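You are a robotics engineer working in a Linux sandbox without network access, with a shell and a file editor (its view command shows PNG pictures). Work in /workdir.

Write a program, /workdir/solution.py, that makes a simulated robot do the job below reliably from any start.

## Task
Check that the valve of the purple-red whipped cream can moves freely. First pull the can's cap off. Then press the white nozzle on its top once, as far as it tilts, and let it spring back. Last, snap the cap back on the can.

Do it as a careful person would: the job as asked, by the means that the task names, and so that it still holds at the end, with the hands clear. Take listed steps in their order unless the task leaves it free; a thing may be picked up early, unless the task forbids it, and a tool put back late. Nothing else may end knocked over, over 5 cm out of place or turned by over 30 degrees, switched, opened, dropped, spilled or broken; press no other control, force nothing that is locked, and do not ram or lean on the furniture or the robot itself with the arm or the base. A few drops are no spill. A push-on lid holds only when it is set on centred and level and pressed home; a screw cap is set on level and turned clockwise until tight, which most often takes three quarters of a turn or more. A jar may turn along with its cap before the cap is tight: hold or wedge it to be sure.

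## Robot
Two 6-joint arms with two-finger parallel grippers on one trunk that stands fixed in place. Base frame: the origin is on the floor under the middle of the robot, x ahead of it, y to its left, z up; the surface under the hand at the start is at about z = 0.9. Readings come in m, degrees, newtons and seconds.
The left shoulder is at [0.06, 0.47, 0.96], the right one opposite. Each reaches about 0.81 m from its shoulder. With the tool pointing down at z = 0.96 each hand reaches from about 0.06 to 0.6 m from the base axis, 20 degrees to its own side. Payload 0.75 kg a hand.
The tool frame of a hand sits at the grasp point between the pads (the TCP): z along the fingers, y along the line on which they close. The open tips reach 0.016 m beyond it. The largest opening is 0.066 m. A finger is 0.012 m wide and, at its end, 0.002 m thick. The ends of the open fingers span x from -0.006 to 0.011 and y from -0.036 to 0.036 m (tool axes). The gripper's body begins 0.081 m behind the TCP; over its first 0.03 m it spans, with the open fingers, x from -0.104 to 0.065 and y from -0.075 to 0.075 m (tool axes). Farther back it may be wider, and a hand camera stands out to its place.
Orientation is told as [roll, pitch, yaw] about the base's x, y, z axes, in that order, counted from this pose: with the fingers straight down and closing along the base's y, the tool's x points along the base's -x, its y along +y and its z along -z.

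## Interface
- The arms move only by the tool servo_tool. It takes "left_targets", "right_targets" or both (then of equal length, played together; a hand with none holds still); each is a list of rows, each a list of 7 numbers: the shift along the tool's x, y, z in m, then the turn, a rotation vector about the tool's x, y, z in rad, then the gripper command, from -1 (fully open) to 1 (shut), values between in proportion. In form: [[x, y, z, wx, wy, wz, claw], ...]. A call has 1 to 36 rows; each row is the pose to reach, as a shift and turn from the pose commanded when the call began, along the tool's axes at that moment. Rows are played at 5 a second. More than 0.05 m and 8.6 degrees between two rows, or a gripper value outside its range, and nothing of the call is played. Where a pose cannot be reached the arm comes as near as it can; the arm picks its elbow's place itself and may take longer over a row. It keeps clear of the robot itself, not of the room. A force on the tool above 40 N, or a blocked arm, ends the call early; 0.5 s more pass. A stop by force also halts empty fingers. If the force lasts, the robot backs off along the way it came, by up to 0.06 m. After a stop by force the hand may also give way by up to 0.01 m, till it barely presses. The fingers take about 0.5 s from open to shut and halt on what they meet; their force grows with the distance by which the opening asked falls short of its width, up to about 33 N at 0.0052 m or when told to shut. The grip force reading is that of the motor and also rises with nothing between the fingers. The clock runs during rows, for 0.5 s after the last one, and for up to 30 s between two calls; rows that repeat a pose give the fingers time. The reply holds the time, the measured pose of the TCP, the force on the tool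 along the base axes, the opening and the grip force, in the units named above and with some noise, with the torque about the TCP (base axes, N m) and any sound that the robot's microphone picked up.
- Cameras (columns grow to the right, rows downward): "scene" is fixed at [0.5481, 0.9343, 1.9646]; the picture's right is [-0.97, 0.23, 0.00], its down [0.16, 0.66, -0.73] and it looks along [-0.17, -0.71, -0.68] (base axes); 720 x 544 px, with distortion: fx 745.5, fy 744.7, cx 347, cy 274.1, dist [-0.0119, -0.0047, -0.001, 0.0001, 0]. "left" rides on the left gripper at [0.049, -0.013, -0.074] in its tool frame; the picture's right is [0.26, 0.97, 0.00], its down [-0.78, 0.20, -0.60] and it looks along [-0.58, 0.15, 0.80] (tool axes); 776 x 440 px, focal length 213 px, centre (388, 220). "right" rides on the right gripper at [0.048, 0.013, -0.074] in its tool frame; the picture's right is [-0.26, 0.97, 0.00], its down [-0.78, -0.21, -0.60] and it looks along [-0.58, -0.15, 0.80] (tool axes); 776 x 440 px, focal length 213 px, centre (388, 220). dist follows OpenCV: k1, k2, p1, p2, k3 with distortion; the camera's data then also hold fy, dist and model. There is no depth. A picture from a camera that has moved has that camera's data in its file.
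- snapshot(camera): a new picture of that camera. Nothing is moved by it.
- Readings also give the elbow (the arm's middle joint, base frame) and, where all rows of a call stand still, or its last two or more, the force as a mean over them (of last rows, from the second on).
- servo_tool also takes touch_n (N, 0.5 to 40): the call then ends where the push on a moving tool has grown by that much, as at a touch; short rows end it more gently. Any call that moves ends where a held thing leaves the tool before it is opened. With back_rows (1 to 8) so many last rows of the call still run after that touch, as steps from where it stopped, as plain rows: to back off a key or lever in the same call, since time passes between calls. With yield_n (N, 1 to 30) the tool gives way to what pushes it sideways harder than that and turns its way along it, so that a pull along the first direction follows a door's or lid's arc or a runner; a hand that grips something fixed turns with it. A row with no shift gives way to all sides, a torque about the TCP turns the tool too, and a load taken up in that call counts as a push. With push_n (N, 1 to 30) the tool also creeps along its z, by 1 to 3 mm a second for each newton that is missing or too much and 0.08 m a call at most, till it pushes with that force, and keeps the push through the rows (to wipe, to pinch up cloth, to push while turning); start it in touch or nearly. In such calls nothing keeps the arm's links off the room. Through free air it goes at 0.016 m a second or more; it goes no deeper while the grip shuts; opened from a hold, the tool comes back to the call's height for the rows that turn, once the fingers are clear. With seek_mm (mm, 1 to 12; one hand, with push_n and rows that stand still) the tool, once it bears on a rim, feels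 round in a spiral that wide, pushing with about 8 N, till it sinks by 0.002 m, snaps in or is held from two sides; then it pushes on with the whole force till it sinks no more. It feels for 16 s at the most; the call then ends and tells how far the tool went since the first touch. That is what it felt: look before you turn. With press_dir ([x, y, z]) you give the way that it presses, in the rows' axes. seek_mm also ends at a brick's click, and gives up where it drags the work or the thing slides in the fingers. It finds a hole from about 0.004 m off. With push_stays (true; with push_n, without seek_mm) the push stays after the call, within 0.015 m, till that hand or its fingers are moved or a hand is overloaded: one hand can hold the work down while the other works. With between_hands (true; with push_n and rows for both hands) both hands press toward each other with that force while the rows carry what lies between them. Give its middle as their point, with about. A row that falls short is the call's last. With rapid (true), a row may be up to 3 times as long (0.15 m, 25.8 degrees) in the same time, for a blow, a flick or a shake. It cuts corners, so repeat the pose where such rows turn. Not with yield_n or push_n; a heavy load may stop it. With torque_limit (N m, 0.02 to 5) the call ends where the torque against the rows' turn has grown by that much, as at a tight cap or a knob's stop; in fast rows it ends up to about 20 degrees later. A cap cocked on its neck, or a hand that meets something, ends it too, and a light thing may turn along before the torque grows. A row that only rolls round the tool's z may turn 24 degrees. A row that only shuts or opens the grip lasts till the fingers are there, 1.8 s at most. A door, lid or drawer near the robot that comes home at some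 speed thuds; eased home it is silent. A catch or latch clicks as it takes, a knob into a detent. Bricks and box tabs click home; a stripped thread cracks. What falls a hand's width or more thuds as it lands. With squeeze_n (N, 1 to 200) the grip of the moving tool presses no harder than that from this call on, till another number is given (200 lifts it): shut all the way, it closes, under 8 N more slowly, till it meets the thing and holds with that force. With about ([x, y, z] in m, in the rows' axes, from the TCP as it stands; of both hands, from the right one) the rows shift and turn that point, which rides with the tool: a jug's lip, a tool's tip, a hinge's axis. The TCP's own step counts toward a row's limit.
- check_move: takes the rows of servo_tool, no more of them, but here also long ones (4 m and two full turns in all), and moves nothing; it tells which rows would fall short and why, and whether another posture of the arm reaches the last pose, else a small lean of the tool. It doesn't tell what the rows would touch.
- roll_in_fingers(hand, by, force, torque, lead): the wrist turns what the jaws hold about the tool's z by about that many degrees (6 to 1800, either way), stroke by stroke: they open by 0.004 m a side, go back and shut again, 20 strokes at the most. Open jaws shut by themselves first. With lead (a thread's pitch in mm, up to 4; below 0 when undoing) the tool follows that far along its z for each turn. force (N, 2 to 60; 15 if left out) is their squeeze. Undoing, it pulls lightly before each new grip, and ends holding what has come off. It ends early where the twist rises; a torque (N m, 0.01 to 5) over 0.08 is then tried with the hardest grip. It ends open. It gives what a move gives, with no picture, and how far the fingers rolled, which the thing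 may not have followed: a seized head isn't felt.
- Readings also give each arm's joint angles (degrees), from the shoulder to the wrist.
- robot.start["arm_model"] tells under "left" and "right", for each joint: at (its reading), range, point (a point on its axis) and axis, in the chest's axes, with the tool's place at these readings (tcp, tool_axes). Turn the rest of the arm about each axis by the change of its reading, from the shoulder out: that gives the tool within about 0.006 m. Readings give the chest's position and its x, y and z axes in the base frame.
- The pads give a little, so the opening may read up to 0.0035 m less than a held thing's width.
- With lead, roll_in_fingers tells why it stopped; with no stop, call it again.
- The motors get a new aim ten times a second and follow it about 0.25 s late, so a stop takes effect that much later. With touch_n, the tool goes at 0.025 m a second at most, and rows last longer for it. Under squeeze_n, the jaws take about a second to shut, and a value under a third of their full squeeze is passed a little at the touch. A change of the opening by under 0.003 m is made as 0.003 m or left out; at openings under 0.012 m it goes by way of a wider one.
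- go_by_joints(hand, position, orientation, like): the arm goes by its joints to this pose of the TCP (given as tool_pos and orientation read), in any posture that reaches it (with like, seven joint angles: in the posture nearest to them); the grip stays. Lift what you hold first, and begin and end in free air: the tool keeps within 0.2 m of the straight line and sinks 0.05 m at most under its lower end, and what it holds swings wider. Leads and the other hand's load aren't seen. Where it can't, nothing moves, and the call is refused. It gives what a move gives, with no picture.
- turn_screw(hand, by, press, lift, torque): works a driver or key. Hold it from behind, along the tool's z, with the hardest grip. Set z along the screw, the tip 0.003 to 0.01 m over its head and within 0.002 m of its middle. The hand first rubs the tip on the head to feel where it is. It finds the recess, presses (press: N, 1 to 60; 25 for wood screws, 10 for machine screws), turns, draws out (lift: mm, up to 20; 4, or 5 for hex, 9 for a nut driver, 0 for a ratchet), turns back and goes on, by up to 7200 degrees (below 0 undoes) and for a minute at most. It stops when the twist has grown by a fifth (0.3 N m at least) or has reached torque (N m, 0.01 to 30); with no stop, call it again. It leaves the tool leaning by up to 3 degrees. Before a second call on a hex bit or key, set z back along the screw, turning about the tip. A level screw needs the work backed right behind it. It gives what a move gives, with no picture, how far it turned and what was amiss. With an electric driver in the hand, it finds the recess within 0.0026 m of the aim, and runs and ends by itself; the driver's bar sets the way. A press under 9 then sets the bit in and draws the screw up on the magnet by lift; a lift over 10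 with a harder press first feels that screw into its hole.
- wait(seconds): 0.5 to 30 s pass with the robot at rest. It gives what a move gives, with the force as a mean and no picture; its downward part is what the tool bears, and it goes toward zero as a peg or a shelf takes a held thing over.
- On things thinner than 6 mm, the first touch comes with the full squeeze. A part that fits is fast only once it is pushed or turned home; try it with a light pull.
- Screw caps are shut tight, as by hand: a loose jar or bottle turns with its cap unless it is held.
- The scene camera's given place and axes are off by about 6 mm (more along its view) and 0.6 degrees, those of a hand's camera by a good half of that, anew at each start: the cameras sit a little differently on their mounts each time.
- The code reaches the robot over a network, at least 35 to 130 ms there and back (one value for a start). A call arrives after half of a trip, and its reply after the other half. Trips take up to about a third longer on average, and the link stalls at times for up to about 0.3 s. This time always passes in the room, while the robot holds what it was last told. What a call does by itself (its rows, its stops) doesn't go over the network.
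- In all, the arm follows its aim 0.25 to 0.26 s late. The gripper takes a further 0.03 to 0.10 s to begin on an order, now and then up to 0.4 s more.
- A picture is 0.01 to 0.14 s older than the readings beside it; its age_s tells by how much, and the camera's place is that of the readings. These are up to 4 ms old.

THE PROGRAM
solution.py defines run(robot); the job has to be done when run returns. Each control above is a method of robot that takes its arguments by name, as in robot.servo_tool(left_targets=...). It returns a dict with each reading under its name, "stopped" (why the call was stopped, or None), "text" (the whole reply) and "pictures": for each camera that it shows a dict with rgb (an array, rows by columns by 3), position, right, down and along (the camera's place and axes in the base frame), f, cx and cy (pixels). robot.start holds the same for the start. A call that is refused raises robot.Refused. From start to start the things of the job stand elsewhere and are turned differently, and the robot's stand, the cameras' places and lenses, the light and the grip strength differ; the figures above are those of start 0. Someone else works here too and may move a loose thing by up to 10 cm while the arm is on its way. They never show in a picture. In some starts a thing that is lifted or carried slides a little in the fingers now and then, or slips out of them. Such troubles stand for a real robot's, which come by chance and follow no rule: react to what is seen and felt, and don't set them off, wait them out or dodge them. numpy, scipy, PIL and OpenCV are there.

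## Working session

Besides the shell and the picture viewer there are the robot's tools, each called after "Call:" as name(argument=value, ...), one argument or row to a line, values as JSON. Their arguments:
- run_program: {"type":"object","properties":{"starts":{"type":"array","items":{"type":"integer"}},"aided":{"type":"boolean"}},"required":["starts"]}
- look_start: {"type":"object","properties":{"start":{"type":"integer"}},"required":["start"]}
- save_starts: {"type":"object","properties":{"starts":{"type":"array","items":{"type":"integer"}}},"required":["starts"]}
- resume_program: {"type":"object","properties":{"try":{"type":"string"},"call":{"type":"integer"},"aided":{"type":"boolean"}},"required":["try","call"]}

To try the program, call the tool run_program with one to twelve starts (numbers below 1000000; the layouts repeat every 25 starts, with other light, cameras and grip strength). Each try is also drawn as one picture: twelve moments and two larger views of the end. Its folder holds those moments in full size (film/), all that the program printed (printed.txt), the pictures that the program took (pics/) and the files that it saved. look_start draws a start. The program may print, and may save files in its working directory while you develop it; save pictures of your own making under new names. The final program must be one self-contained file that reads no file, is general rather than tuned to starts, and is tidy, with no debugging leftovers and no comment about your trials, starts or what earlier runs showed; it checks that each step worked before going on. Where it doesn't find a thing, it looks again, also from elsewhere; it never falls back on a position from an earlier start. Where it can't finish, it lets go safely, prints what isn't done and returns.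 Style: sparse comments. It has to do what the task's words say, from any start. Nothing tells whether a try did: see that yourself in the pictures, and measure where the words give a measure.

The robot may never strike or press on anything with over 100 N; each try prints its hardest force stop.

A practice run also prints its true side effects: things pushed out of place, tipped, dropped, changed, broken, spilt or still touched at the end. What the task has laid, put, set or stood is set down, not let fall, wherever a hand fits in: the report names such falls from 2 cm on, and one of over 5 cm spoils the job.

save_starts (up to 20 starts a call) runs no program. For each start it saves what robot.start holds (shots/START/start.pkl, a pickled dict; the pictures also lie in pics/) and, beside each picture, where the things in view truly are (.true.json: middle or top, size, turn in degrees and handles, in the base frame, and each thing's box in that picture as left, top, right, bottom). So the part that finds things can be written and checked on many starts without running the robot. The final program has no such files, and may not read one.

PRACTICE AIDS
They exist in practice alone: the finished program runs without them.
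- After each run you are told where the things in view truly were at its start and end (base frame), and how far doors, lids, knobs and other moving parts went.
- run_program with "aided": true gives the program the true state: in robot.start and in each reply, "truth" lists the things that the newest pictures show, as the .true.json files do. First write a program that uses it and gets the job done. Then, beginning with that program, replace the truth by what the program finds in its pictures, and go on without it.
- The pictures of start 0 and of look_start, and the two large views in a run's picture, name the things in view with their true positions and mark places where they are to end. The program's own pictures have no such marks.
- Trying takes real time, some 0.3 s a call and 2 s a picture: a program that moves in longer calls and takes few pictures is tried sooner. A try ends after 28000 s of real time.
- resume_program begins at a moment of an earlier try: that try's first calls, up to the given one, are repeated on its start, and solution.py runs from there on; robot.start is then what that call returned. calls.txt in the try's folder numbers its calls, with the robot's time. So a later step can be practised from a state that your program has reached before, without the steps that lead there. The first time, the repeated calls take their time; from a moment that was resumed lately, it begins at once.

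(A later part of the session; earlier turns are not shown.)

View /workdir/runs/053_start317/film.png

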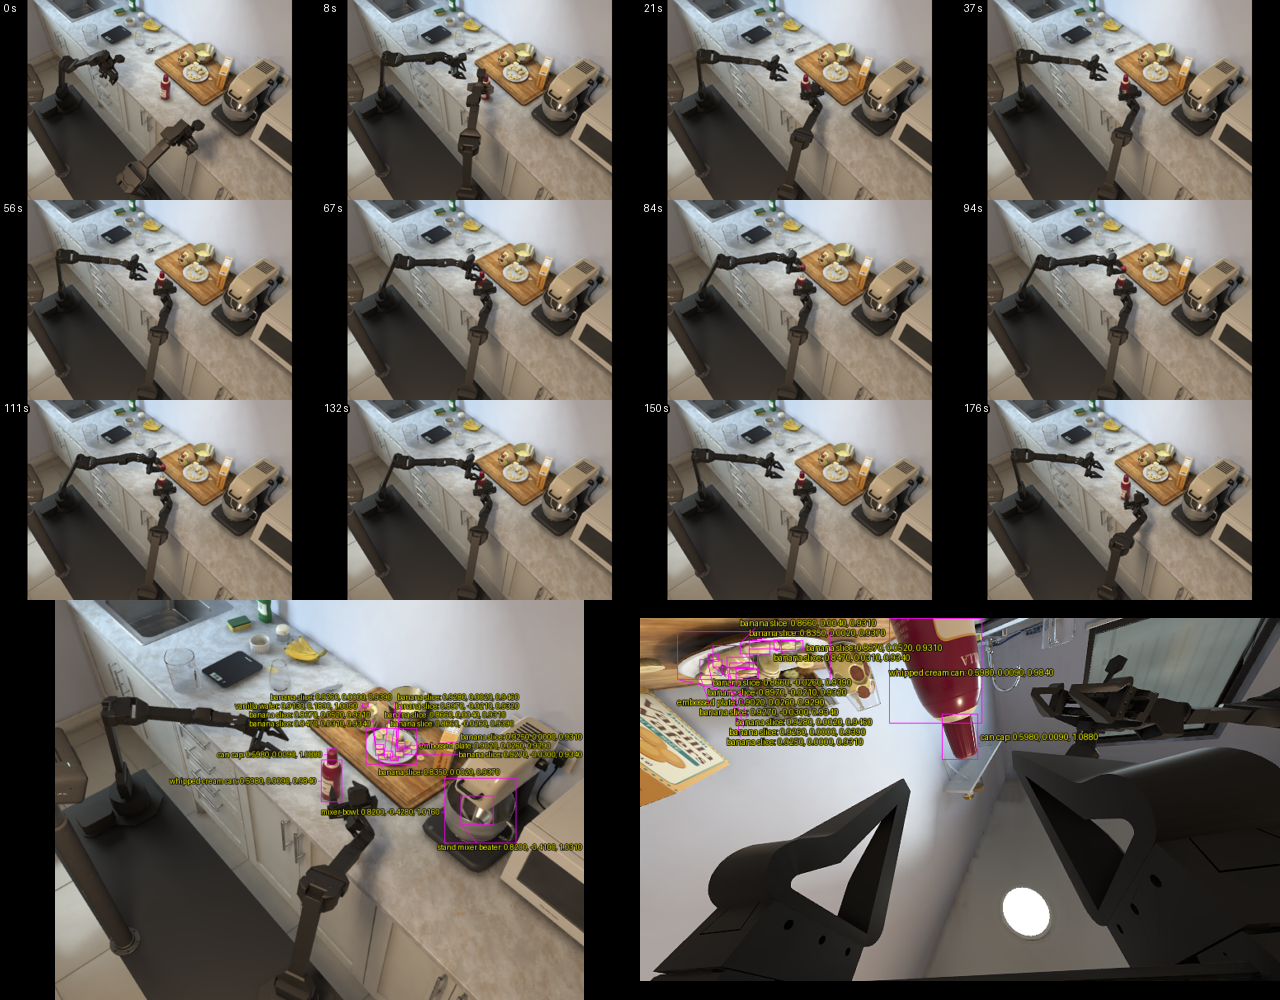

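```bash
cd /workdir && cmp solution.py runs/054_start324/solution.py && echo "identical to the file that was run"; grep -nE "open\(|pickle|truth|harness|import os|import sys" solution.py; grep -n "print(" solution.py; awk 'length>120' solution.py | wc -l; wc -l solution.py
```

```text
identical to the file that was run
1099:        print(f"Not done: {', '.join(job.undone())} ({job.trouble}).")
0
1099 solution.py
```

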